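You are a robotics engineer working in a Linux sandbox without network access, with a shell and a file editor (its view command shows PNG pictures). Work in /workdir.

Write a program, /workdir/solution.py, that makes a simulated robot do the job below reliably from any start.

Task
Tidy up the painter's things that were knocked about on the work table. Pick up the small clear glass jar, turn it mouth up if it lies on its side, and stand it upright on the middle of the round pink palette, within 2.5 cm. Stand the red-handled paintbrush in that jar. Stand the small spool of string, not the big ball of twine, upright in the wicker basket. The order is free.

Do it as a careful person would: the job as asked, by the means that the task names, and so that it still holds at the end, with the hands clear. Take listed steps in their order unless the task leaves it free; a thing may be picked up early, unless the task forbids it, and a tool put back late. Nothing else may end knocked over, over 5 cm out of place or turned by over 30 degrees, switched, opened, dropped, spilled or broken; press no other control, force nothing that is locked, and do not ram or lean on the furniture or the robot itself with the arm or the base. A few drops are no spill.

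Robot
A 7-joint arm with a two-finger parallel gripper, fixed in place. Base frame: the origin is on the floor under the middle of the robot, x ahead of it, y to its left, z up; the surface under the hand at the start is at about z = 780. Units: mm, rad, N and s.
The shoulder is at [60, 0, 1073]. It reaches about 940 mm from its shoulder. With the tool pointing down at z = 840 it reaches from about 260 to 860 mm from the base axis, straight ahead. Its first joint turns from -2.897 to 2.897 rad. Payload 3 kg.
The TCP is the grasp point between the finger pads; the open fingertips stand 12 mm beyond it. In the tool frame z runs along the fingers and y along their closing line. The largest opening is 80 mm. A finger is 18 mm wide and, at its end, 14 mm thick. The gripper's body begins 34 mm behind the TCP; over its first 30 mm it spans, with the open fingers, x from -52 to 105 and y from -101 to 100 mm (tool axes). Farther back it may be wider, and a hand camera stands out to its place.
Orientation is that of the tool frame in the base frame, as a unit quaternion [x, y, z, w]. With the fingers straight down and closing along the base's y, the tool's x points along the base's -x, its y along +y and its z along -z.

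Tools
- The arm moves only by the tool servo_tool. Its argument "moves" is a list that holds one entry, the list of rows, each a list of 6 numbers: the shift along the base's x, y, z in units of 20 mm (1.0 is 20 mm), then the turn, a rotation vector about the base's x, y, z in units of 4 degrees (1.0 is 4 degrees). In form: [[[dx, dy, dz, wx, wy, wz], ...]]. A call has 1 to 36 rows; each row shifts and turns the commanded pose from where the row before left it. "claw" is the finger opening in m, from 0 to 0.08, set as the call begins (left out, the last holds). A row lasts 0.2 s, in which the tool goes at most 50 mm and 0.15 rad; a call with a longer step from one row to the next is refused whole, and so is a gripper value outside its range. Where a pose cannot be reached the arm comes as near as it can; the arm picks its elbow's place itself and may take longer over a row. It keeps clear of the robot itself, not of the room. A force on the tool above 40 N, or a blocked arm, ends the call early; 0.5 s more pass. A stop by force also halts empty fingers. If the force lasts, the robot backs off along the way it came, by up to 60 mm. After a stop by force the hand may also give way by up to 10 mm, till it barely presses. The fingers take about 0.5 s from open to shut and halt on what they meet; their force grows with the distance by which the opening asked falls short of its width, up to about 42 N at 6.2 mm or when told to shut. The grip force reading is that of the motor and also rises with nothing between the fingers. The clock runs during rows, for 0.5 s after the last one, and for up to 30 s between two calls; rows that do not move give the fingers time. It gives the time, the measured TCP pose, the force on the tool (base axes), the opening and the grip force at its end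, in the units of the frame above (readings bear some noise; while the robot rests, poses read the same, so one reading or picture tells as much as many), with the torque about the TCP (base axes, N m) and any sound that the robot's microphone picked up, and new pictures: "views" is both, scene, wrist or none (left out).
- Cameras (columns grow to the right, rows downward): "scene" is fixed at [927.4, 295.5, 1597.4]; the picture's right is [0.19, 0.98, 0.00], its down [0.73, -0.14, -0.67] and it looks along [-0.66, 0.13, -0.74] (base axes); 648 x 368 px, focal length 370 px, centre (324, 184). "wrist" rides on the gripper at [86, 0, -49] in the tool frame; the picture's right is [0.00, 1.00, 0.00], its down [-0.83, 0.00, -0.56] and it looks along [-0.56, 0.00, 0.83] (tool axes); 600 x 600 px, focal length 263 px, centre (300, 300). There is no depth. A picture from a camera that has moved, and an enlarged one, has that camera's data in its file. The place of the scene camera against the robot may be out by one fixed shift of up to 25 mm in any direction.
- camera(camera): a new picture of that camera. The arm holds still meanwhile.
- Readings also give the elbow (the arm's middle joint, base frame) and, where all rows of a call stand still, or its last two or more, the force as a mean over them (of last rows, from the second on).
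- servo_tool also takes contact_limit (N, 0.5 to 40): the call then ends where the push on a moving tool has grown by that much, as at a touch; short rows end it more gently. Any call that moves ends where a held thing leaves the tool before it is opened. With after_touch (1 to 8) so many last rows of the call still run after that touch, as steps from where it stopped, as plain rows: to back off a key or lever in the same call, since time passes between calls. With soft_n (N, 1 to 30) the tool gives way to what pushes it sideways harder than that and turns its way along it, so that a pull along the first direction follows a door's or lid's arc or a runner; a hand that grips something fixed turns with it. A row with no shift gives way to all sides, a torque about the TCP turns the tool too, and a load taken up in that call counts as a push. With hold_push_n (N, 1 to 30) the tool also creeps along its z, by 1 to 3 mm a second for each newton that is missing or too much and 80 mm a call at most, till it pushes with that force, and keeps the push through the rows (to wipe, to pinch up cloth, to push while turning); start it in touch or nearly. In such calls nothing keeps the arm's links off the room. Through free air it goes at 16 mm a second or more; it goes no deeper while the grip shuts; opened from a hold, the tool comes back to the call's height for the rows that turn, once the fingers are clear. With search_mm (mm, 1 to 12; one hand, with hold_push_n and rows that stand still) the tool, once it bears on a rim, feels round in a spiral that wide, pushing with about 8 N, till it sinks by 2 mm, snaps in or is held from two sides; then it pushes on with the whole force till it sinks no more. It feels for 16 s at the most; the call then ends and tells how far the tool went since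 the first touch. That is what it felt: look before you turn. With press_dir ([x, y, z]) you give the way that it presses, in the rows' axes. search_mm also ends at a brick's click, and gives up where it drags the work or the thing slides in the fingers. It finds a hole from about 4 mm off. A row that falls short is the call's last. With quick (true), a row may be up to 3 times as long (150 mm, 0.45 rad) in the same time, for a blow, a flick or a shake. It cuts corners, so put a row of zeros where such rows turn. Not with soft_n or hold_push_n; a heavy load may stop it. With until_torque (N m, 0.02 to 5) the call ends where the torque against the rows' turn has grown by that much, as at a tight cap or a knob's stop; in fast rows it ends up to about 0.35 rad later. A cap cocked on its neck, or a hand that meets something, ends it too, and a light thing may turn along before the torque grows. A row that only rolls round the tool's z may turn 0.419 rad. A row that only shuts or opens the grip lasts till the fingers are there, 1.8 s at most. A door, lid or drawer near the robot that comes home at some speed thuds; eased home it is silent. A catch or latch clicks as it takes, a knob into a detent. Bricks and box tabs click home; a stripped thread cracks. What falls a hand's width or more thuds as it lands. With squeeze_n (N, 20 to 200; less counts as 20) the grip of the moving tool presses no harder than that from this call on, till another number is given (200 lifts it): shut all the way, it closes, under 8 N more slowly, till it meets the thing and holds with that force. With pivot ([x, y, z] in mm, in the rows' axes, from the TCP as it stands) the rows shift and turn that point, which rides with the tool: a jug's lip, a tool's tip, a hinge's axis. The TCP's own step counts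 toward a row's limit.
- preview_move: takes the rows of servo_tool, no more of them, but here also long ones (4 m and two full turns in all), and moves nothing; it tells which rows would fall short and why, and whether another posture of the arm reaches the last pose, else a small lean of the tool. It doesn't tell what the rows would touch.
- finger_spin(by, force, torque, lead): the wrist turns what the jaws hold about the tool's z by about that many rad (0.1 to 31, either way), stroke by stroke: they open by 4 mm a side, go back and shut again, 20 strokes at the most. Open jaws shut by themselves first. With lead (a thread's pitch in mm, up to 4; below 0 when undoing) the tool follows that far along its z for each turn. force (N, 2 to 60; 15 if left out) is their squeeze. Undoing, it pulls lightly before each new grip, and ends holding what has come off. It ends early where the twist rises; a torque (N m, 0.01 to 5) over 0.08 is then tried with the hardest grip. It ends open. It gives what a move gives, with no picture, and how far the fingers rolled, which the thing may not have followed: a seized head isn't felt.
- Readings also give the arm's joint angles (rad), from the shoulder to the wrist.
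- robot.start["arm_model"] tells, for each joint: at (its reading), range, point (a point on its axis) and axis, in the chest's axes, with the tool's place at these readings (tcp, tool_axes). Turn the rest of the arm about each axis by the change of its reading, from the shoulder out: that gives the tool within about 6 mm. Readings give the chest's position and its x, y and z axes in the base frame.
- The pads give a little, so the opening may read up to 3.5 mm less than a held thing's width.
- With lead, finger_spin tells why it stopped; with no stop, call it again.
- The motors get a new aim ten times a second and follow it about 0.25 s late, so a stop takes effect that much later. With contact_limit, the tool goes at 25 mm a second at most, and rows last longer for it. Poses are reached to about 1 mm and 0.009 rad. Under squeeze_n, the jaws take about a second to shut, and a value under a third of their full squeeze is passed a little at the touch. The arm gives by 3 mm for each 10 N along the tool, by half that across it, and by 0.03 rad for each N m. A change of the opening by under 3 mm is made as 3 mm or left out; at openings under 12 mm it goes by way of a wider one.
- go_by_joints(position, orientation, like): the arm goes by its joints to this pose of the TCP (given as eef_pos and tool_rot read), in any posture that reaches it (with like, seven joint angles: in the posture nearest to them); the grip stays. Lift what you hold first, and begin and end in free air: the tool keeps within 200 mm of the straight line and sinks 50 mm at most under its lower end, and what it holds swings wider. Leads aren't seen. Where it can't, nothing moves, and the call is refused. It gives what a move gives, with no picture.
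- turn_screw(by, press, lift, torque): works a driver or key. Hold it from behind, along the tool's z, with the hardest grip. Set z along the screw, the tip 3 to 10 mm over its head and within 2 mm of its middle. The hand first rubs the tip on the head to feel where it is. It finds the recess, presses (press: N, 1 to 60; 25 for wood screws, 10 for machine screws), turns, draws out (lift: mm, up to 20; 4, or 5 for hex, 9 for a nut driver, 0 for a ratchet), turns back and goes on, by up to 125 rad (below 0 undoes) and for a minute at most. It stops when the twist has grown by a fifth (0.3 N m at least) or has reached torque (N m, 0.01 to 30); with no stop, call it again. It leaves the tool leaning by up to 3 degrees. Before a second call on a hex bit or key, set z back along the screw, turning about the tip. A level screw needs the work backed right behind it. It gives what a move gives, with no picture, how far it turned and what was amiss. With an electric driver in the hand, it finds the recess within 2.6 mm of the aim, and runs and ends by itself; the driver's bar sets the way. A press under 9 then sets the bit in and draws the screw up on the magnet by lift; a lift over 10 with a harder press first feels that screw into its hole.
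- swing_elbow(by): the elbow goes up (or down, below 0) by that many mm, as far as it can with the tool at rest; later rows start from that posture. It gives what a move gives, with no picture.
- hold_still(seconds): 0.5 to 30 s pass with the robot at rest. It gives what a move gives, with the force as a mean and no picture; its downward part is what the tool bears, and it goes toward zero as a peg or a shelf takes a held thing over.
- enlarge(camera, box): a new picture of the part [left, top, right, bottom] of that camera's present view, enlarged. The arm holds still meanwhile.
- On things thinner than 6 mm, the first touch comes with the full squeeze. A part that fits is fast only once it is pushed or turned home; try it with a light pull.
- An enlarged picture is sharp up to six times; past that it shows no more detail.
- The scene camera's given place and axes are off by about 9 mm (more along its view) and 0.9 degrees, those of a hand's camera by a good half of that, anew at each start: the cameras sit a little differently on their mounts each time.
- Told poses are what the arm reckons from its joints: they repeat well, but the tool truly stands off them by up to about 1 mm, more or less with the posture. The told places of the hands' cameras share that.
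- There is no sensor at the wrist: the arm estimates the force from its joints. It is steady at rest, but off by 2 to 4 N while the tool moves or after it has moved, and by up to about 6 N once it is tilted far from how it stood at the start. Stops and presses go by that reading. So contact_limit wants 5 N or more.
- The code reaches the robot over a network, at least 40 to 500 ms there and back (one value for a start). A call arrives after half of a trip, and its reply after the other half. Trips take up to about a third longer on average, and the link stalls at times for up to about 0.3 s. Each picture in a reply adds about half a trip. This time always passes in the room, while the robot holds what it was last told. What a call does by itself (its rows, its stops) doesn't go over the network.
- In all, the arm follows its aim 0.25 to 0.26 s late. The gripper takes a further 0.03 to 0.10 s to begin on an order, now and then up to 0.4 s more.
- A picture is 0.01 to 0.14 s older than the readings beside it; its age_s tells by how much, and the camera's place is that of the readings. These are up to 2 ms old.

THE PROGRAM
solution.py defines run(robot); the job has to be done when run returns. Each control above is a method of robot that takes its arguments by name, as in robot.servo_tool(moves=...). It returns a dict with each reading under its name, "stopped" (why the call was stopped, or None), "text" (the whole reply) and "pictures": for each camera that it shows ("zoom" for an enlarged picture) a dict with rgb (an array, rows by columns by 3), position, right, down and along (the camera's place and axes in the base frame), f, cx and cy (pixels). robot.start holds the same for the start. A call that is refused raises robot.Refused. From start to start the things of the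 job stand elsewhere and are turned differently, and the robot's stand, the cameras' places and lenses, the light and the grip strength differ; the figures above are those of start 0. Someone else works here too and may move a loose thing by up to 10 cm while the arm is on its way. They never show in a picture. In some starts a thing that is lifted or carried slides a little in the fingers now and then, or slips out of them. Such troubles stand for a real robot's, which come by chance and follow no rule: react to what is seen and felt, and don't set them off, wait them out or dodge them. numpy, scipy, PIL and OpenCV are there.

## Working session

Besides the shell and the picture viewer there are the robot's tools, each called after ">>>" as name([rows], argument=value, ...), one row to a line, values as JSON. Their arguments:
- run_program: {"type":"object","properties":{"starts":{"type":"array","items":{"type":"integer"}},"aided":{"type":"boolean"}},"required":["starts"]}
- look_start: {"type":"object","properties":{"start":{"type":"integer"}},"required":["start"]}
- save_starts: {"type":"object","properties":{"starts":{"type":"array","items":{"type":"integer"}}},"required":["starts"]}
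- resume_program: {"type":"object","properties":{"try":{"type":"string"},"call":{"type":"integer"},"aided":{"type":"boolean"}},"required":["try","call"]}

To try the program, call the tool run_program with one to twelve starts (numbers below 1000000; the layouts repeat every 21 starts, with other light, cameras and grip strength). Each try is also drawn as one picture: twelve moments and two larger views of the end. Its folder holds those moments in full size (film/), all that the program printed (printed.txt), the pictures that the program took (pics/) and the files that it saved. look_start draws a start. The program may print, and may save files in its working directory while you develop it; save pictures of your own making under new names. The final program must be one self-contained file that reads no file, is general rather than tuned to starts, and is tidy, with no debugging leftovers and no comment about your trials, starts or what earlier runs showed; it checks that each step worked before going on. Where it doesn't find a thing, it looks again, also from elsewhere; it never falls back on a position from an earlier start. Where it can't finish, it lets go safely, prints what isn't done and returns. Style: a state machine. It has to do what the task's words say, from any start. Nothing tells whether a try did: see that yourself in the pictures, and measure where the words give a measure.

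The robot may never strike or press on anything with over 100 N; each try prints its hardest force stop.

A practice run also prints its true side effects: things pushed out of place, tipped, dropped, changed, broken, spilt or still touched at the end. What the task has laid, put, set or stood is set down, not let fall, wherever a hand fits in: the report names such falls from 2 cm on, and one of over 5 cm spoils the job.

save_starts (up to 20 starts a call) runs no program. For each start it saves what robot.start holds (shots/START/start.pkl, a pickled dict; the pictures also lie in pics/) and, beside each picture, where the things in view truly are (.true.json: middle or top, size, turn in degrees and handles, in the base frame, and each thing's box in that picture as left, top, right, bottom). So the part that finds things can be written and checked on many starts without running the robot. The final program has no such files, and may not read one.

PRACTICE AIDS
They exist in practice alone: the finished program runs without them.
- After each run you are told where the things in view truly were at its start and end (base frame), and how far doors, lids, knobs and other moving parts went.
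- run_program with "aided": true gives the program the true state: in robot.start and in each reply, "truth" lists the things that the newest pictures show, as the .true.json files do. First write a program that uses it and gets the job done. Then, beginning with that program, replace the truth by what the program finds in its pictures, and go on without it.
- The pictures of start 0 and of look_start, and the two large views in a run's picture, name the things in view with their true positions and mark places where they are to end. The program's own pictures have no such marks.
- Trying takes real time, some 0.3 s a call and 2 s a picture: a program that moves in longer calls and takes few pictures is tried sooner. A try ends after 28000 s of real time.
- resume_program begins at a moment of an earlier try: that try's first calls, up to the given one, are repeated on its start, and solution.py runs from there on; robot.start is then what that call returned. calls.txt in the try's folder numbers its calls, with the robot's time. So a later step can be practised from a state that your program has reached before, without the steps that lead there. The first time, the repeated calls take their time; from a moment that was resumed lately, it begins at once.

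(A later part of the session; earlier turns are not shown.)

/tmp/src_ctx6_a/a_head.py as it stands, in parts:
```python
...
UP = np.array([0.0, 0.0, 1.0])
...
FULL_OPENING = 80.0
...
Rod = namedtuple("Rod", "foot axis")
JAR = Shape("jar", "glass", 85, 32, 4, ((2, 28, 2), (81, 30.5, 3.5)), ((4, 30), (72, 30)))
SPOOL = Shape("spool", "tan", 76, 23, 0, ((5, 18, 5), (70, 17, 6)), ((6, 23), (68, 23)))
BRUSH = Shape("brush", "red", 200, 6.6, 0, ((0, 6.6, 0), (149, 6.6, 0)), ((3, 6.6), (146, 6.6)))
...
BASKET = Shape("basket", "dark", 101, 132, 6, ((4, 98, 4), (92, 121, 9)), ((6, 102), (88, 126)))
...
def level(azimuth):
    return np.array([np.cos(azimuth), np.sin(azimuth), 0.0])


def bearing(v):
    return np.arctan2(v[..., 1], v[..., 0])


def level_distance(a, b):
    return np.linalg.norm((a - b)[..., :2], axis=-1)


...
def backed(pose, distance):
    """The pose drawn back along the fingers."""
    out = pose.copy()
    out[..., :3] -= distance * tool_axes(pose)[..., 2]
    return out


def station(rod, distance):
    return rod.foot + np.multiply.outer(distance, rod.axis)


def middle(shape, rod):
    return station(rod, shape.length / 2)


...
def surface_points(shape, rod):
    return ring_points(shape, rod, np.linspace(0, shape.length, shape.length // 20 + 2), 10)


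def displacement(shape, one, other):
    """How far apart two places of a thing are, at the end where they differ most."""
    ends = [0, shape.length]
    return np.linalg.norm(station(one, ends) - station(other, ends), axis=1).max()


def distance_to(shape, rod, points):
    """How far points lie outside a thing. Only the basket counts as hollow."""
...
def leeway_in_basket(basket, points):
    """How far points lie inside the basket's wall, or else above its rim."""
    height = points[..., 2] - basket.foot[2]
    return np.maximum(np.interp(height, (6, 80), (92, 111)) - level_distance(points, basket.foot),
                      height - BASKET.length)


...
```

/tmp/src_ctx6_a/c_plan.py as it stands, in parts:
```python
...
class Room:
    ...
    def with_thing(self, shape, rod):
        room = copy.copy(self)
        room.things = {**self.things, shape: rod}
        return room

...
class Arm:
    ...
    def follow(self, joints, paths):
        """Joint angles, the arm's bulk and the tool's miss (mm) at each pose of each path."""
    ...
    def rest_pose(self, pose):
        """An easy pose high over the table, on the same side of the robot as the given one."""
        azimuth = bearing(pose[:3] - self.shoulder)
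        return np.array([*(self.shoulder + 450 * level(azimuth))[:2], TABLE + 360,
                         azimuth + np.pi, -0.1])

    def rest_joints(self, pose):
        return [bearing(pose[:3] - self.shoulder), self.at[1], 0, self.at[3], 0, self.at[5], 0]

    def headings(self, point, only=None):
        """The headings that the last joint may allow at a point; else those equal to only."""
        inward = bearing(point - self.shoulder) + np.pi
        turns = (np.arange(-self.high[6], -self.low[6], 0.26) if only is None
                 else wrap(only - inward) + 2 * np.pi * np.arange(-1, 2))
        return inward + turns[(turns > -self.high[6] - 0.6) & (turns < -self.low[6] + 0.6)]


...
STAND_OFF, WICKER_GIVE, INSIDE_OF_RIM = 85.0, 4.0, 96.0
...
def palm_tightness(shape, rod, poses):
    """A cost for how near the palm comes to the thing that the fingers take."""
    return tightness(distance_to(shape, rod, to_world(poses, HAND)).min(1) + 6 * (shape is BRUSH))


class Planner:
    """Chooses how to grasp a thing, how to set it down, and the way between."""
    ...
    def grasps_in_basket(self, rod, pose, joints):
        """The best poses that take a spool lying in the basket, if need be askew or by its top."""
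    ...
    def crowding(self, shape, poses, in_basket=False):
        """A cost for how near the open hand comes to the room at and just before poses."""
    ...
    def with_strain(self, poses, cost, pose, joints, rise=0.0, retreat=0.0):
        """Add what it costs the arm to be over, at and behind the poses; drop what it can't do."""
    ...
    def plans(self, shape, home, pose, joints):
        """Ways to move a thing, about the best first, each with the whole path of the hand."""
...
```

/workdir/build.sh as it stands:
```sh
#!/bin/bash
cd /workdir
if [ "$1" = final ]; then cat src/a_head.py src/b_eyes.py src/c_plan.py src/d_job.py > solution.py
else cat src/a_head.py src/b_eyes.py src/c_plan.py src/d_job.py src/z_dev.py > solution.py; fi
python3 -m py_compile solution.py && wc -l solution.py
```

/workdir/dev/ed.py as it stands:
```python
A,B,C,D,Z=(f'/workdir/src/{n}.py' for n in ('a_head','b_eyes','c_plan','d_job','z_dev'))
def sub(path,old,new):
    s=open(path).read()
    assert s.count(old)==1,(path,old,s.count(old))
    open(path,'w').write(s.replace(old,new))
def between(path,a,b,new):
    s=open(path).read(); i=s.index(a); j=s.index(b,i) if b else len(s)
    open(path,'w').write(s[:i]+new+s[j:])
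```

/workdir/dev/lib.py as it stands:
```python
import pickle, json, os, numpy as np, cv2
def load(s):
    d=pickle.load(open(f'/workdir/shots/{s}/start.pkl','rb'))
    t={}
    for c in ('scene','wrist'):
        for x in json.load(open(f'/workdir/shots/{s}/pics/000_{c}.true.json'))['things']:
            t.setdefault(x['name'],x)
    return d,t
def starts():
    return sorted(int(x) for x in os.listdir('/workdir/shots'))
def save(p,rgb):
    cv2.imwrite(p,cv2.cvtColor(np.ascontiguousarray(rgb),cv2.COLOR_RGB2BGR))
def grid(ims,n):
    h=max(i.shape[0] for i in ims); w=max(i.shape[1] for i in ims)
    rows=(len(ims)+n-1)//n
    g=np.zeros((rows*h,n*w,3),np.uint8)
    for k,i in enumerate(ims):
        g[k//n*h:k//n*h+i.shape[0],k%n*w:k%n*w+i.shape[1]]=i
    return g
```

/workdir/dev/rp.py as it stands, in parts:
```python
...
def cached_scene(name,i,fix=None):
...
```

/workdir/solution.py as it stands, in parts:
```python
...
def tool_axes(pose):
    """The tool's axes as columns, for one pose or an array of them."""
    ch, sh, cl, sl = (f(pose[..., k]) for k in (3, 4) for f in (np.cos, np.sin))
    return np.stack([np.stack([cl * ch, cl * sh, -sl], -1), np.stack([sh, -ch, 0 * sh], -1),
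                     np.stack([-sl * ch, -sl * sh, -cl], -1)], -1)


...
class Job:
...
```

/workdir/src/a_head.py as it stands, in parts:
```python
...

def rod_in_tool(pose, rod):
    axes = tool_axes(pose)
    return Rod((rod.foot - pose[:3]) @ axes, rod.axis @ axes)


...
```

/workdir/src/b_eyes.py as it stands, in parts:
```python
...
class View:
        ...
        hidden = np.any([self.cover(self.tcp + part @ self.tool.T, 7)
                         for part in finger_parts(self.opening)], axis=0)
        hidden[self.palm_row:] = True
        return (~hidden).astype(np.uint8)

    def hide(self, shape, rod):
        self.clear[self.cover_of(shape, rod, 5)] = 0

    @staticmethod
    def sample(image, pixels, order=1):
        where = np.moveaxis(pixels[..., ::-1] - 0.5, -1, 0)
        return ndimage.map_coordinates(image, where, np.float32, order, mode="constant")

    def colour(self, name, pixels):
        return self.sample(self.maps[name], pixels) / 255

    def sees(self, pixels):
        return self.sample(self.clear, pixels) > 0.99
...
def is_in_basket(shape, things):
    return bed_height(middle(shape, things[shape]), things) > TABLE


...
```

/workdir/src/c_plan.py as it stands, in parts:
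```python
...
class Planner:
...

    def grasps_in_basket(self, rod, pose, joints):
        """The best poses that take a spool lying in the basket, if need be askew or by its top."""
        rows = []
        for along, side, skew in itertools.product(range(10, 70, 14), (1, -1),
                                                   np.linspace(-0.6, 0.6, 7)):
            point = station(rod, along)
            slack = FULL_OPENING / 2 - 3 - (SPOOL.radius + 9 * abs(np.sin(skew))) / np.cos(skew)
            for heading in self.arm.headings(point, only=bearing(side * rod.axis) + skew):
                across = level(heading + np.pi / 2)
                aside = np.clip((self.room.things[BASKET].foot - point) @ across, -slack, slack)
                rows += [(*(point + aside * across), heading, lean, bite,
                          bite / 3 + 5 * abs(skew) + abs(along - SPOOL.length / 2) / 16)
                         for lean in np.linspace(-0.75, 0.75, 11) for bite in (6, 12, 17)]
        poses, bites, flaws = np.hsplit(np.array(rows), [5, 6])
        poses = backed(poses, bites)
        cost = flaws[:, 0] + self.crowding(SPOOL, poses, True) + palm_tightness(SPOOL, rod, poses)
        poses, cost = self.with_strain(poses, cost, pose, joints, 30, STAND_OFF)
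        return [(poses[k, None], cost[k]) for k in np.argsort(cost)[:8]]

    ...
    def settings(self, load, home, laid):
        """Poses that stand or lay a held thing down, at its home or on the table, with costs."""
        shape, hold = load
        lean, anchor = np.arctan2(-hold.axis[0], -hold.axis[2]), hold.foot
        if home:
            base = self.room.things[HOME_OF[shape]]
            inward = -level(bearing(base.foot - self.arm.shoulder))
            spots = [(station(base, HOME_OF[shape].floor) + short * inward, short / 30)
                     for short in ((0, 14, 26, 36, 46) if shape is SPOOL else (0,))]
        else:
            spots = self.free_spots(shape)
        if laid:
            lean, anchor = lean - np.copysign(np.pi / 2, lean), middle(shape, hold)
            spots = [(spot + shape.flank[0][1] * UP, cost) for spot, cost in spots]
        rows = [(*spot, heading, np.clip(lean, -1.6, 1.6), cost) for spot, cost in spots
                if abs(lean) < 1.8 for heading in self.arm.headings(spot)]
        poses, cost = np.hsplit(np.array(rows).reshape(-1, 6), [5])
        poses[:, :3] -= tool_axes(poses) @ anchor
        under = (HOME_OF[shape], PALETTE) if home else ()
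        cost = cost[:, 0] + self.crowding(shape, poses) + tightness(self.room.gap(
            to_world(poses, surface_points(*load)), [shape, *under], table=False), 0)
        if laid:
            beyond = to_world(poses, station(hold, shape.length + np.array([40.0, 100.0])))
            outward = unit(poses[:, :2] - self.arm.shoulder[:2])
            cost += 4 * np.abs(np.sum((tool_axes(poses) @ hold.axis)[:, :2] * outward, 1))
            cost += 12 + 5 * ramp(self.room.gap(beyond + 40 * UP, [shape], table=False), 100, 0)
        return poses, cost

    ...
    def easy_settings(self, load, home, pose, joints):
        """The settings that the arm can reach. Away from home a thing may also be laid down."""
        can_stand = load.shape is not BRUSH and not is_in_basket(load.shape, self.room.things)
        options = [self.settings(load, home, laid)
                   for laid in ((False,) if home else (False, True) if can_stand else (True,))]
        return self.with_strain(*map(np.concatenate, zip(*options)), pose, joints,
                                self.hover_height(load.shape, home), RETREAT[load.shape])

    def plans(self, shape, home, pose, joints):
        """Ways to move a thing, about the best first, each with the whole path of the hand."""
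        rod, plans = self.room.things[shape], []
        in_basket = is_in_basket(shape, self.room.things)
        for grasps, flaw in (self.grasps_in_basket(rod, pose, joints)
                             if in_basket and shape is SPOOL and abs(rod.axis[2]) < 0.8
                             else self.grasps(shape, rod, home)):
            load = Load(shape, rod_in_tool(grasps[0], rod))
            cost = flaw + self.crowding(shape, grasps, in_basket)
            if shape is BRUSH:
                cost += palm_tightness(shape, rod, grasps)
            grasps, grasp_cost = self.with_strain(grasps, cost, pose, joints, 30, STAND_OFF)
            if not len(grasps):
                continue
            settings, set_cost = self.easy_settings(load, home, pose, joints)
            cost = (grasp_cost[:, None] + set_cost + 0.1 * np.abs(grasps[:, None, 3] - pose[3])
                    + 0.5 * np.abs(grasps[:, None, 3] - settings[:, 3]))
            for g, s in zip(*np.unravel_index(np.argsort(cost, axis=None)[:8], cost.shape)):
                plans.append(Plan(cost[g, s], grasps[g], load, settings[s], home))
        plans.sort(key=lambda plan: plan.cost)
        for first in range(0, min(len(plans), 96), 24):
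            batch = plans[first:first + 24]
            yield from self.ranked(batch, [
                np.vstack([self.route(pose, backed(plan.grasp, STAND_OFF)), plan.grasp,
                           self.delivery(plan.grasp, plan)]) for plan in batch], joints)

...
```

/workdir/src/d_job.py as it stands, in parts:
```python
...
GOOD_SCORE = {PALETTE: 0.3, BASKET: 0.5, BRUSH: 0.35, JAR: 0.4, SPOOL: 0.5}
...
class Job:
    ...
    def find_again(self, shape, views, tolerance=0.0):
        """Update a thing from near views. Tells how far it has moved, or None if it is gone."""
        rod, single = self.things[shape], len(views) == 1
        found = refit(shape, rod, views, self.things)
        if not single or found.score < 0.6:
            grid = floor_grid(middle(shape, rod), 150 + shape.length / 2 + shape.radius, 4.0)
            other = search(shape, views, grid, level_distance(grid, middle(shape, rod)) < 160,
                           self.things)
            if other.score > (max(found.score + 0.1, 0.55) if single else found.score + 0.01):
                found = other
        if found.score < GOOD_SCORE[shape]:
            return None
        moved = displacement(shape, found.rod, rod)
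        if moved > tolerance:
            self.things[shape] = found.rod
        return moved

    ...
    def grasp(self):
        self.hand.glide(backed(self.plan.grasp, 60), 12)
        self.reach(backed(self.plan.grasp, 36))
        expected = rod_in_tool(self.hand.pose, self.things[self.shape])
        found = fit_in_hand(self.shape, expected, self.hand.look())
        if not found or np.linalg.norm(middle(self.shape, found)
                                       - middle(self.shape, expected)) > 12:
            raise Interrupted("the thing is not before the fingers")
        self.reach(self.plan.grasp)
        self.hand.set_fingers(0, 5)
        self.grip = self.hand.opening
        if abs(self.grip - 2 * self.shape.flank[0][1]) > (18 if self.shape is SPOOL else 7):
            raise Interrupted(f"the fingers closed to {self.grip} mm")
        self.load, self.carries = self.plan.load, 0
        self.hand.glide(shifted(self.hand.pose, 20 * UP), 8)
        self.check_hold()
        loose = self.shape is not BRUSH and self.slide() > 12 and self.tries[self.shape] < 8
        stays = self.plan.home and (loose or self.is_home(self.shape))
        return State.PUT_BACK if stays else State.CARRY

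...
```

```bash
cd /workdir; ls runs | tail -15; grep -n "" runs/031_start80/dev.txt | sed -n 1,200p | cut -c1-200 | grep -v "search basket" | head -120
```

```text
029_start24
029_start25
029_start26
030_start69
030_start70
030_start71
030_start73
030_start74
030_start75
031_start76
031_start77
031_start78
031_start79
031_start80
031_start81
1:SURVEY #0 t=0.0 
2:   search palette 0.96 seen 6.3 [378. 471. 786.] [0. 0. 1.] err [ 2.66 -1.78 0. ] tilt0
4:   search spool 0.87 seen 5.9 [327. 583. 818.] [0. 0. 1.] err [ 2.37 -1.7  0. ] tilt0
5:   search jar 0.90 seen 4.9 [435. 341. 811.] [-0.68  0.73  0.02] err [ 1.09 -2.22 -0.15] tilt89
6:   search brush 0.93 seen 2.0 [ 68. 379. 789.] [ 0.72 -0.69  0.03] err [ 2.56 -1.  3.1 ] tilt0
7:CHOOSE #16 t=23.2 
8:INSPECT #16 t=23.2 spool
9:   refit basket 0.94 seen 1.9 [616. 599. 830.] [0. 0. 1.] err [ 2.2 -1.25] tiltNone
11:   refit spool 0.94 seen 2.0 [327. 584. 818.] [0. 0. 1.] err [ 1.78 -1.16 0. ] tilt0
12:   search spool 0.94 seen 2.0 [327. 584. 818.] [0. 0. 1.] err [ 1.78 -1.16 0. ] tilt0
13:PREPARE #24 t=47.7 spool
14:   plan cost 5.4 spool home=True g=[327. 584. 836.][424. -10.] s=[616. 599. 842.][421. -10.] hold=[-9.7  0.  55.1]
15:APPROACH #25 t=47.7 spool
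16:   refit spool 0.89 seen 1.0 [326. 583. 818.] [0. 0. 1.] err [ 0.93 -1.64 0. ] tilt0
17:GRASP #27 t=63.1 spool
18:   #29 t=66.8 z=872.0 w=80.0 ff=0.0 F=[-1.2, 0.7, 1.6] q=[ 0.29  0.72  0.9   1.97 -0.91  0.69 -2.55] 
19:   hold sc 0.87 d=2 [-11.  -0.  93.] -10.1 w=80.0 at [323. 578. 872.] err [ 0.78 -2.03 -1.69] tilt0 mine0
20:   #31 t=69.5 z=835.6 w=80.0 ff=0.1 F=[-1.6, 1.5, 2.3] q=[ 0.35  0.79  0.83  1.93 -0.97  0.65 -2.51] 
21:   #32 t=71.7 z=835.7 w=44.4 ff=27.6 F=[-2.3, 0.1, 1.4] q=[ 0.34  0.8   0.83  1.92 -0.96  0.66 -2.52] 
22:   hold sc 0.91 d=2 [-10.   1.  57.] -10.0 w=44.4 at [326. 583. 856.] err [ 1.79 -1.61 -2.16] tilt0 mine0
23:CARRY #34 t=73.1 spool
24:   carry top 193
25:   #35 t=75.8 z=945.7 w=0.0 ff=22.1 F=[0.2, -0.4, -0.2] q=[ 0.05  0.67  1.01  1.88 -0.75  0.82 -2.83] stopped in row 9: the held thing left the tool; the commanded pose is now the measured one
26:   !! glide stopped in row 9: the held thing left the tool; the commanded pose is now the measured one
27:   !! carry stopped in row 9: the held thing left the tool; the commanded pose is now the measured one
28:RECOVER #35 t=75.8 spool
29:   #36 t=77.5 z=945.7 w=79.9 ff=0.0 F=[0.7, -0.3, 0.0] q=[ 0.05  0.67  1.01  1.88 -0.75  0.81 -2.82] 
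30:SURVEY #38 t=86.2 spool
31:   JOINTS go_by_joints [ 0.93  0.15 -0.04  1.51  0.01  1.48  0.  ] [442.8, 470.8, 1210.7] None
32:   search palette 0.98 seen 4.0 [377. 471. 786.] [0. 0. 1.] err [ 1.94 -0.71 0. ] tilt0
33:   refit palette 0.98 seen 4.0 [377. 471. 786.] [0. 0. 1.] err [ 1.94 -0.71 0. ] tilt0
35:   refit basket 0.92 seen 2.4 [613. 596. 830.] [0. 0. 1.] err [-0.76 -3.88] tiltNone
36:   search spool 0.91 seen 4.0 [439. 566. 803.] [0.66 0.75 0.01] err [ 2.14 -2.8  0.33] tilt90
37:   refit spool 0.02 seen 3.8 [332. 585. 818.] [0. 0. 1.] err [-104.93  15.54  15. ] tilt90
38:   search jar 0.88 seen 3.9 [435. 341. 811.] [-0.69  0.72  0.02] err [ 0.92 -1.81 -0.15] tilt89
39:   refit jar 0.88 seen 3.9 [435. 341. 811.] [-0.69  0.72  0.02] err [ 0.92 -1.81 -0.15] tilt89
40:   search brush 0.94 seen 2.0 [ 67. 379. 789.] [ 0.72 -0.69  0.02] err [ 1.89 -0.66 3.08] tilt0
41:   refit brush 0.93 seen 2.0 [ 67. 379. 789.] [ 0.72 -0.69  0.03] err [ 1.87 -0.65 3.35] tilt0
42:CHOOSE #47 t=100.1 spool
43:INSPECT #47 t=100.1 spool
44:   refit basket 0.95 seen 1.7 [615. 598. 830.] [0. 0. 1.] err [ 1.16 -1.78] tiltNone
46:   refit spool 0.71 seen 1.6 [438. 567. 803.] [0.64 0.77 0.  ] err [ 1.1 -2.06 0.06] tilt90
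47:   search spool 0.70 seen 1.6 [438. 567. 803.] [0.64 0.77 0.  ] err [ 1.11 -2.07 0.05] tilt90
48:PREPARE #55 t=116.9 spool
49:   no plan
50:   no plan
51:CHOOSE #57 t=126.8 spool
52:INSPECT #57 t=126.8 spool
53:   refit basket 0.97 seen 1.7 [616. 599. 830.] [0. 0. 1.] err [ 1.84 -1.25] tiltNone
55:   refit spool 0.68 seen 1.5 [438. 567. 803.] [0.64 0.77 0.01] err [ 0.62 -2.3  0.34] tilt90
56:   search spool 0.66 seen 1.5 [438. 567. 804.] [ 0.64  0.77 -0.02] err [ 0.6 -2.26 0.69] tilt90
57:PREPARE #65 t=141.1 spool
58:   no plan
59:   no plan
60:   JOINTS go_by_joints [ 0.99 -0.28  0.03  2.17  0.01  1.35 -0.01] [296.1, 382.6, 1140.3] None
61:CHOOSE #68 t=156.4 spool
62:INSPECT #68 t=156.4 jar
63:   refit palette 1.00 seen 2.0 [377. 471. 786.] [0. 0. 1.] err [ 1.88 -0.59 0. ] tilt0
64:   search palette 1.00 seen 2.0 [377. 471. 786.] [0. 0. 1.] err [ 1.88 -0.59 0. ] tilt0
65:   refit jar 0.88 seen 2.0 [435. 342. 811.] [-0.7   0.71  0.02] err [ 0.75 -1.13 -0.15] tilt89
66:   search jar 0.88 seen 2.0 [435. 342. 811.] [-0.7   0.71  0.02] err [ 0.75 -1.13 -0.15] tilt89
67:PREPARE #76 t=164.8 jar
68:   plan cost 3.5 jar home=True g=[414. 363. 815.][315. -36.] s=[380. 470. 864.][341.  53.] hold=[55.4 -0.  45.7]
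69:APPROACH #77 t=164.8 jar
70:   refit jar 0.83 seen 1.0 [435. 341. 811.] [-0.69  0.73  0.02] err [ 0.98 -1.95 -0.15] tilt89
71:GRASP #79 t=174.1 jar
72:   #81 t=177.7 z=844.0 w=79.9 ff=0.2 F=[-1.1, 1.3, 1.0] q=[ 0.99  0.37  0.01  2.23 -0.84  0.89 -0.7 ] 
73:   hold sc 0.91 d=0 [55.  1. 82.] 52.9 w=79.9 at [399. 377. 844.] err [ 1.02 -1.91 -0.15] tilt89 mine89
74:   #83 t=180.3 z=814.5 w=79.9 ff=0.1 F=[-2.1, 0.6, 0.7] q=[ 0.96  0.43 -0.02  2.23 -0.89  0.82 -0.67] 
75:   #84 t=182.2 z=814.5 w=62.0 ff=28.0 F=[-2.2, 0.9, 0.6] q=[ 0.96  0.43 -0.02  2.23 -0.9   0.82 -0.67] 
76:   hold sc 0.93 d=0 [55. -0. 46.] 53.0 w=62.0 at [414. 362. 834.] err [ 1.01 -1.2  0.61] tilt89 mine89
77:CARRY #86 t=183.6 jar
78:   carry top 127
79:   hold sc 0.76 d=0 [55. -0. 46.] 53.0 w=62.0 at [380. 470. 896.] err [ 0.56 0.42 -0.31] tilt1 mine0
80:   refit palette 0.98 seen 0.7 [368. 473. 786.] [0. 0. 1.] err [-6.59 0.97 0. ] tilt0
81:SET_DOWN #88 t=188.9 jar
82:   #89 t=190.8 z=878.3 w=62.0 ff=27.7 F=[-3.4, 0.6, 1.0] q=[ 0.32  0.65  0.48  1.83  0.55  1.24 -2.35] 
83:   #90 t=194.1 z=863.3 w=62.0 ff=28.1 F=[-1.4, 2.7, 2.1] q=[ 0.32  0.68  0.48  1.83  0.54  1.22 -2.36] stopped in row 13: the force on the tool changed by as much as was asked; the commanded pose n
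84:RELEASE #90 t=194.1 jar
85:   #91 t=195.9 z=863.3 w=80.0 ff=0.1 F=[-1.3, 2.2, 2.2] q=[ 0.32  0.68  0.48  1.83  0.55  1.22 -2.36] 
86:SURVEY #93 t=203.0 jar
87:   JOINTS go_by_joints [ 1.49 -0.04  0.09  1.77  0.01  1.62  0.  ] [51.5, 505.0, 1194.9] None
88:   search palette 0.76 seen 4.0 [377. 472. 786.] [0. 0. 1.] err [ 2.23 -1.4  0. ] tilt0
89:   refit palette 0.76 seen 4.0 [377. 472. 786.] [0. 0. 1.] err [ 2.23 -1.4  0. ] tilt0
91:   refit basket 0.92 seen 2.4 [613. 596. 830.] [0. 0. 1.] err [-0.58 -3.88] tiltNone
92:   search spool 0.82 seen 4.0 [439. 566. 804.] [ 0.66  0.75 -0.01] err [ 2.32 -2.64 0.51] tilt90
93:   refit spool 0.82 seen 4.0 [439. 566. 804.] [0.66 0.75 0.02] err [ 2.08 -2.91 0.86] tilt90
94:   search jar 0.85 seen 4.0 [379. 472. 834.] [0. 0. 1.] err [2.85 0.08 0.5 ] tilt0
95:   refit jar 0.85 seen 4.0 [379. 472. 834.] [0. 0. 1.] err [2.86 0.08 0.5 ] tilt0
96:   search brush 0.93 seen 2.0 [ 67. 379. 789.] [ 0.72 -0.69  0.02] err [ 2.29 -0.57 2.64] tilt0
97:   refit brush 0.93 seen 2.0 [ 67. 379. 789.] [ 0.72 -0.69  0.02] err [ 2.27 -0.55 2.88] tilt0
98:CHOOSE #102 t=217.5 jar
99:INSPECT #102 t=217.5 brush
100:   refit jar 1.05 seen 2.0 [378. 471. 834.] [0. 0. 1.] err [ 2.37 -1.32 0.5 ] tilt0
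101:   search jar 1.05 seen 2.0 [378. 471. 834.] [0. 0. 1.] err [ 2.37 -1.32 0.5 ] tilt0
102:   refit brush 0.96 seen 2.0 [ 67. 380. 787.] [ 0.72 -0.7   0.  ] err [ 2.47 -0.45 0.9 ] tilt0
103:   search brush 0.96 seen 2.0 [ 67. 380. 787.] [ 0.72 -0.7   0.  ] err [ 2.47 -0.46 0.89] tilt0
104:PREPARE #110 t=231.6 brush
105:   plan cost 6.2 brush home=True g=[ 90. 358. 796.][136. -30.] s=[382. 462. 927.][296.  60.] hold=[109.1   0.   73.8]
106:APPROACH #111 t=231.6 brush
107:   refit brush 0.89 seen 1.0 [ 67. 379. 787.] [ 0.72 -0.7   0.  ] err [ 2.19 -1.16 0.9 ] tilt0
108:GRASP #113 t=244.6 brush
109:   #115 t=248.1 z=827.5 w=40.0 ff=0.1 F=[-1.8, -1.0, 1.8] q=[ 1.48  0.03 -0.04  2.82  1.65  0.41  0.62] 
110:   hold sc 0.99 d=1 [110.   0. 111.] 59.7 w=40.0 at [103. 344. 828.] err [ 1.97 -0.59 0.41] tilt0 mine90
111:   #117 t=250.8 z=796.4 w=40.0 ff=0.0 F=[-1.3, 0.3, 2.5] q=[ 1.49  0.18 -0.01  2.73  1.83  0.4   0.47] 
112:   #118 t=252.6 z=796.4 w=12.6 ff=27.5 F=[-0.4, -0.8, 2.3] q=[ 1.5   0.18 -0.    2.73  1.84  0.4   0.47] 
113:   hold sc 0.98 d=3 [109.  -1.  74.] 60.8 w=12.6 at [ 89. 357. 816.] err [ 1.56 -1.34 -0.88] tilt0 mine90
114:CARRY #120 t=254.1 brush
115:   carry top 262
116:   hold sc 0.99 d=2 [110.  -1.  73.] 61.6 w=12.6 at [ 298.  477. 1042.] err [ 1.02 0.83 -0.41] tilt22 mine69
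117:   refit jar 1.04 seen 1.0 [379. 472. 834.] [0. 0. 1.] err [ 3.16 -0.06 0.5 ] tilt0
118:   plan cost 0.0 brush home=True g=[ 90. 357. 796.][136. -30.] s=[383. 459. 927.][296.  62.] hold=[109.6  -1.   73. ]
119:ALIGN #124 t=263.1 brush
120:   carry top 262
121:   hold sc 0.96 d=1 [110.  -1.  73.] 61.3 w=12.6 at [ 382.  460. 1043.] err [1.12 0.34 1.58] tilt91 mine0
122:SET_DOWN #126 t=268.1 brush
123:   #127 t=272.4 z=971.5 w=12.6 ff=27.9 F=[-2.6, -0.5, 3.2] q=[ 0.98  0.19 -0.27  2.27  1.46  1.07 -2.35] 
124:   #128 t=278.8 z=928.3 w=12.6 ff=27.6 F=[-2.7, 0.1, 4.9] q=[ 1.01  0.28 -0.29  2.27  1.54  1.07 -2.44] stopped in row 29: the force on the tool changed by as much as was asked; the commanded pose
125:RELEASE #128 t=278.8 brush
126:   #129 t=280.6 z=928.3 w=39.6 ff=0.1 F=[-2.7, 0.1, 3.4] q=[ 1.01  0.28 -0.29  2.27  1.54  1.07 -2.44] 
```

```bash
cd /workdir && cat dev/hook_drop.py; echo ------; cat dev/hook_drop2.py; echo -----; cat dev/hook_lay.py; python3 - <<'E'
import pickle
L=pickle.load(open('/workdir/runs/031_start80/log.pkl','rb'))
for k in (22,53):
    for t in L[k][2].get('truth') or []:
        if 'spool' in t['name']: print(t)
E
```

```text
# ---- dev experiment: drop the spool into the basket on purpose so that it tips, and do the spool only
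_rng = np.random.default_rng(); _drops = [1]
_set_down, _is_due = Job.set_down, Job.is_due
def _dropping(j):
    if j.shape is SPOOL and j.plan.home and _drops[0] > 0:
        _drops[0] -= 1
        out = bearing(j.hand.pose[:3] - j.arm.shoulder)
        j.hand.glide(shifted(j.hand.pose, 40 * UP - 35 * level(out)), 10)
        w = level(out - np.pi / 2 + _rng.uniform(-1.5, 1.5)) * -_rng.uniform(52, 66) / 4 / 9
        j.hand.servo([[0, 0, 0, *w]] * 9)
        j.hand.set_fingers(80, 4)
        j.hand.servo([[-.2 * np.cos(out), -.2 * np.sin(out), 0.3, *-w]] * 9)
        raise Interrupted('dropped on purpose')
    return _set_down(j)
Job.set_down = _dropping
Job.is_due = lambda j, s: s is SPOOL and _is_due(j, s)
------

# ---- dev experiment: drop spool and brush into their homes on purpose
_rng = np.random.default_rng(); _drops = {SPOOL: 1, BRUSH: 1}
_set_down = Job.set_down
def _dropping(j):
    if j.plan.home and _drops.get(j.shape):
        _drops[j.shape] -= 1
        if j.shape is SPOOL:
            j.hand.glide(shifted(j.hand.pose, 15 * UP - 20 * level(bearing(j.hand.pose[:3] - j.arm.shoulder))), 10)
            w = level(_rng.uniform(0, 6.28)) * _rng.uniform(10, 25) / 4 / 5
            j.hand.servo([[0, 0, 0, *w]] * 5)
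            j.hand.set_fingers(80, 4)
            j.hand.servo([[0, 0, 0.3, *-w]] * 5)
        else:
            j.hand.set_fingers(40, 4)
            if not RESET_BRUSH: j.load = None
        raise Interrupted('dropped on purpose')
    return _set_down(j)
Job.set_down = _dropping
RESET_BRUSH = False
-----

# ---- dev experiment: lay the spool on the table first (odd calls: also stand it up inverted), spool only
_stage = [0]
_easy, _prepare, _release, _hole, _is_due = Planner.easy_settings, Job.prepare, Job.release, hole_at_top, Job.is_due
_INVERT = INVERT_FLAG
def _easy2(p, load, home, pose, joints):
    if _stage[0] == 0:
        if home: return np.zeros((0, 5)), np.zeros(0)
        return p.with_strain(*p.settings(load, False, True), pose, joints, 20, 85)
    if _stage[0] == 1 and _INVERT:
        if home: return np.zeros((0, 5)), np.zeros(0)
        return p.with_strain(*p.settings(load, False, False), pose, joints, 20, 85)
    return _easy(p, load, home, pose, joints)
Planner.easy_settings = _easy2
def _release2(j):
    _stage[0] += 1
    r = _release(j)
    del j.things[SPOOL]
    return r
Job.release = _release2
def hole_at_top(rod, views):
    return _hole(rod, views) * (-1 if _stage[0] == 1 and _INVERT else 1)
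Job.is_due = lambda j, s: s is SPOOL and _is_due(j, s)
{'name': 'string spool', 'centre': [325.0, 585.0, 818.0], 'size': [46.0, 46.0, 76.0], 'yaw': -127.0, 'tilt': 0, 'foot_top_z': [780.0, 856.0]}
{'name': 'string spool', 'centre': [437.0, 569.0, 803.0], 'size': [46.0, 46.0, 76.0], 'yaw': -41.0, 'tilt': 90, 'foot_top_z': [778.0, 828.0]}
```

```bash
cd /workdir && cp -r src /tmp/src_ctx7_a && python3 - <<'E'
exec(open('dev/ed.py').read())
sub(A,'''def rod_in_tool(pose, rod):''','''def is_by_its_ends(hold):
    return abs(hold.axis[1]) > 0.9


def rod_in_tool(pose, rod):''')
between(C,'    def grasps_in_basket(','    @staticmethod\n    def poses_on','''    def tight_grasps(self, rod, pose, joints):
        """The best poses for a spool that lies hemmed in: askew, by its top or by its ends."""
        in_basket, rows = is_in_basket(SPOOL, self.room.things), []
        holds = [*itertools.product(range(10, 70, 14), np.linspace(-0.6, 0.6, 7)),
                 (SPOOL.length / 2, np.pi / 2)]
        for (along, skew), side in itertools.product(holds, (1, -1)):
            point = station(rod, along)
            half_width = (SPOOL.radius + 9 * abs(np.sin(skew))) / np.cos(skew)
            slack = in_basket * max(FULL_OPENING / 2 - 3 - half_width, 0)
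            for heading in self.arm.headings(point, only=bearing(side * rod.axis) + skew):
                across = level(heading + np.pi / 2)
                aside = np.clip((self.room.things[BASKET].foot - point) @ across, -slack, slack)
                rows += [(*(point + aside * across), heading, lean, bite,
                          bite / 3 + 5 * abs(skew) + abs(along - SPOOL.length / 2) / 16)
                         for lean in np.linspace(-0.75, 0.75, 11) for bite in (6, 12, 17)]
        poses, bites, flaws = np.hsplit(np.array(rows), [5, 6])
        poses = backed(poses, bites)
        cost = (flaws[:, 0] + self.crowding(SPOOL, poses, in_basket)
                + palm_tightness(SPOOL, rod, poses))
        poses, cost = self.with_strain(poses, cost, pose, joints, 30, STAND_OFF)
        return [(poses[k, None], cost[k]) for k in np.argsort(cost)[:8]]

''')
sub(C,'''            lean, anchor = lean - np.copysign(np.pi / 2, lean), middle(shape, hold)
''','''            lean = 0.0 if is_by_its_ends(hold) else lean - np.copysign(np.pi / 2, lean)
            anchor = middle(shape, hold)
''')
sub(C,'''        can_stand = load.shape is not BRUSH and not is_in_basket(load.shape, self.room.things)
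''','''        off_centre = np.linalg.norm(np.cross(*load.hold)) > 5
        can_stand = load.shape is JAR or (load.shape is SPOOL and not off_centre)
''')
sub(C,'''        for grasps, flaw in (self.grasps_in_basket(rod, pose, joints)
                             if in_basket and shape is SPOOL and abs(rod.axis[2]) < 0.8
                             else self.grasps(shape, rod, home)):
''','''        options = list(self.grasps(shape, rod, home))
        if shape is SPOOL and abs(rod.axis[2]) < 0.8 and not home:
            options += self.tight_grasps(rod, pose, joints)
        for grasps, flaw in options:
''')
sub(D,'''        if abs(self.grip - 2 * self.shape.flank[0][1]) > (18 if self.shape is SPOOL else 7):
''','''        width = self.shape.length if is_by_its_ends(expected) else 2 * self.shape.flank[0][1]
        if abs(self.grip - width) > (18 if self.shape is SPOOL else 7):
''')
sub(D,'''        if found.score < GOOD_SCORE[shape]:
            return None
        moved = displacement(shape, found.rod, rod)
''','''        moved = displacement(shape, found.rod, rod)
        if found.score < GOOD_SCORE[shape] * (0.75 if moved < 6 else 1.0):
            return None
''')
E
cat > dev/cover.py <<'E'
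exec(open('/workdir/dev/rp.py').read())
name=sys.argv[1]; radii=[float(x) for x in sys.argv[2].split(',')]
P,pose,J=cached_scene(name,0); b=P.room.things[BASKET]; az=bearing(b.foot-P.arm.shoulder)
pose=P.arm.rest_pose(np.append(b.foot,(0,0))); J=np.array(P.arm.rest_joints(pose),float)
J=P.arm.follow(J,np.array([[pose]*6]))[0][0,-1]
print(name,'basket at',level_distance(b.foot,P.arm.shoulder).round())
for r in radii:
  for a in ((np.pi,) if r>100 else (0,1.57,3.14)):
    print(r,round(a,2),end=': ')
    for o in np.arange(0,2*np.pi,np.pi/6):
        c=b.foot+r*level(az+a)+(23+6*(r<100))*UP; ax=level(az+a+o); rod=Rod(c-38*ax,ax)
        pts=surface_points(SPOOL,rod)
        if (leeway_in_basket(b,pts).min()<-3 if r<100 else distance_to(BASKET,b,pts).min()<-1): print('  x  ',end=' '); continue
        Q=Planner(P.arm,P.room.with_thing(SPOOL,rod))
        p=next(iter(Q.plans(SPOOL,True,pose,J)),None); q=p or next(iter(Q.plans(SPOOL,False,pose,J)),None)
        print(f"{'H' if p else ('E' if is_by_its_ends(q[0].load.hold) else 'P')}{q[0].cost:4.0f}" if q else '  -  ', end=' ',flush=True)
    print()
E
(time python3 dev/cover.py 031_start80 135,150,175,200 &  time python3 dev/cover.py 031_start80 30,55,68 > /tmp/o2.txt; wait); cat /tmp/o2.txt
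```

```text
031_start80 basket at 815.0
135.0 3.14:   x     x     x   E  36   x     x     x     x     x   E  38   x     x   
150.0 3.14:   x     x   P  21 E  34 P  27   x     x     x   P  26 E  33 P  15   x   
175.0 3.14: P  21 P  22 P  26 P  30 P  26 P  23 P  24 P  25 P  25 P  20 P  25 P  20 
200.0 3.14: P  23 P  24 P  25 P  27 P  24 P  21 P  23 P  24 P  24 P  19 P  23 P  17 
031_start80 basket at 815.0
30.0 0: P  27 P  27 P  33 E  32 P  32 P  26 P  26 P  28 P  35 E  33 P  34 P  27 
30.0 1.57: P  30 P  29 P  35 P  37 P  33 P  29 P  31 P  30 P  35 P  36 P  32 P  28 
30.0 3.14: P  27 P  31 P  39 E  37 P  39 P  27 P  22 P  32 P  38 E  37 P  38 P  27 
55.0 0: P  28 P  33   -   E  38   -   P  32 P  24 P  33   -   E  39   -   P  33 
55.0 1.57: P  30   -     -     -     -   P  35 P  32   -     -     -     -   P  34 
55.0 3.14: P  30   -     -     -     -     -   P  31   -     -     -     -     -   
68.0 0:   x     x     x     -     x     x     x     x     x     -     x     x   
68.0 1.57:   x     x     x     -     x     x     x     x     x     -     x     x   
68.0 3.14:   x     x     x     -     x     x     x     x     x     -     x     x   
real	2m46.452s
user	2m41.616s
sys	0m2.393s

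real	4m4.519s
user	6m40.086s
sys	0m7.009s
```

```bash
cd /workdir && cat > dev/cover2.py <<'E'
exec(open('/workdir/dev/rp.py').read())
name='031_start80'; D=float(sys.argv[1])
P,pose,J=cached_scene(name,0); b=P.room.things[BASKET]; az=bearing(b.foot-P.arm.shoulder)
b=Rod(np.append((P.arm.shoulder+D*level(az))[:2],780),UP); room=P.room.with_thing(BASKET,b); room.things={BASKET:b}; room.clutter=room.clutter*0+200; P=Planner(P.arm,room)
pose=P.arm.rest_pose(np.append(b.foot,(0,0))); J=np.array(P.arm.rest_joints(pose),float)
J=P.arm.follow(J,np.array([[pose]*6]))[0][0,-1]
for r in (45,58,68):
  for a in (0,1.57,3.14):
    print(r,round(a,2),end=': ')
    for o in np.radians([0,30,45,60,75,90]):
        c=b.foot+r*level(az+a)+29*UP; ax=level(az+a+o); rod=Rod(c-38*ax,ax)
        pts=surface_points(SPOOL,rod)
        if leeway_in_basket(b,pts).min()<-3: print('  x  ',end=' '); continue
        Q=Planner(P.arm,P.room.with_thing(SPOOL,rod))
        g=Q.tight_grasps(rod,pose,J)
        print(f"{'E' if is_by_its_ends(rod_in_tool(g[0][0][0],rod)) else 'P'}{g[0][1]:4.0f}" if g else '  -  ', end=' ',flush=True)
    print()
E
(python3 dev/cover2.py 600 &  python3 dev/cover2.py 720 > /tmp/o2.txt; wait); cat /tmp/o2.txt
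```

```text
45 0: P   8 P  10 P  14 P  18   -   E  15 
45 1.57: P   8 P  10 P  14 P  18   -   E  14 
45 3.14: P   8 P  10 P  14 P  18   -   E  14 
58 0:   x     x     x     -     -   E  16 
58 1.57:   x     x     x     -     -   E  15 
58 3.14:   x     x     x     -     -   E  15 
68 0:   x     x     x     x     x   E  17 
68 1.57:   x     x     x     x     x   E  17 
68 3.14:   x     x     x     x     x   E  17 
45 0: P   8 P  10 P  14 P  18   -   E  15 
45 1.57: P   8 P  10 P  14 P  18   -   E  14 
45 3.14: P   8 P  10 P  18   -     -   E  16 
58 0:   x     x     x     -     -   E  18 
58 1.57:   x     x     x     -     -   E  15 
58 3.14:   x     x     x     -     -   E  23 
68 0:   x     x     x     x     x     -   
68 1.57:   x     x     x     x     x   E  17 
68 3.14:   x     x     x     x     x     -   
```

```bash
cd /workdir && ./build.sh && cat > dev/hook_ends.py <<'E'

# ---- dev experiment: first take the lying spool by its ends; spool only
_n = [0]
_tight, _grasps, _release, _is_due = Planner.tight_grasps, Planner.grasps, Job.release, Job.is_due
import inspect as _in
def _ends_only(p, rod, pose, joints):
    if _n[0]: return _tight(p, rod, pose, joints)
    ws = p.with_strain
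    def f(poses, cost, *a):
        keep = np.abs(tool_axes(poses)[:, :, 1] @ rod.axis) > .9
        return ws(poses[keep], cost[keep], *a)
    p.with_strain = f
    try: return _tight(p, rod, pose, joints)
    finally: del p.with_strain
Planner.tight_grasps = _ends_only
Planner.grasps = lambda p, s, rod, home: [] if not _n[0] and abs(rod.axis[2]) < .8 else _grasps(p, s, rod, home)
def _release2(j):
    _n[0] += 1
    return _release(j)
Job.release = _release2
Job.is_due = lambda j, s: s is SPOOL and _is_due(j, s)
E
cat dev/hook_ends.py >> solution.py; sed -n 34,42p runs/031_start80/calls.txt
```

```text
1874 solution.py
34 73.2 s camera
35 75.8 s servo_tool
36 77.5 s servo_tool
37 79.1 s servo_tool
38 86.2 s servo_tool
39 88.8 s servo_tool
40 89.0 s camera
41 91.9 s servo_tool
42 92.1 s camera
```

>>> resume_program(try="031_start80", call=38, aided=true)

```text
start 80: the program ran to its end; ended at 343 s after 121 calls; force stops 0; side effects: none; picture: runs/032_start80/film.png
truly, at the start (base frame, mm): brush jar middle [434.0, 343.0, 811.0], turned -140.0 degrees; round palette middle [375.0, 473.0, 786.0], turned 21.0 degrees; string spool middle [325.0, 585.0, 818.0], turned -127.0 degrees; wicker basket top [614.0, 600.0, 786.0], turned -146.0 degrees; wash brush middle [65.0, 380.0, 786.0], turned -44.0 degrees; wash brush jar top [461.0, 315.0, 810.0], turned -140.0 degrees; twine ball middle [514.0, 250.0, 829.0], turned 135.0 degrees
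truly, at the end (base frame, mm): brush jar middle [434.0, 343.0, 811.0], turned -140.0 degrees; round palette middle [375.0, 472.0, 786.0], turned 22.0 degrees; string spool middle [613.0, 600.0, 824.0], turned 54.0 degrees; wicker basket top [614.0, 600.0, 786.0], turned -146.0 degrees; wash brush middle [65.0, 380.0, 786.0], turned -44.0 degrees; wash brush jar top [461.0, 315.0, 810.0], turned -140.0 degrees; twine offcut middle [5.0, 646.0, 782.0]
truly, parts that move: stickered laptop lid turns from 0 (shut) to 135 (open) degrees: 107 at the start, 107 to 107 on the way, 107 at the end
Not done: the jar does not stand on the middle of the palette; the brush does not stand in the jar
```

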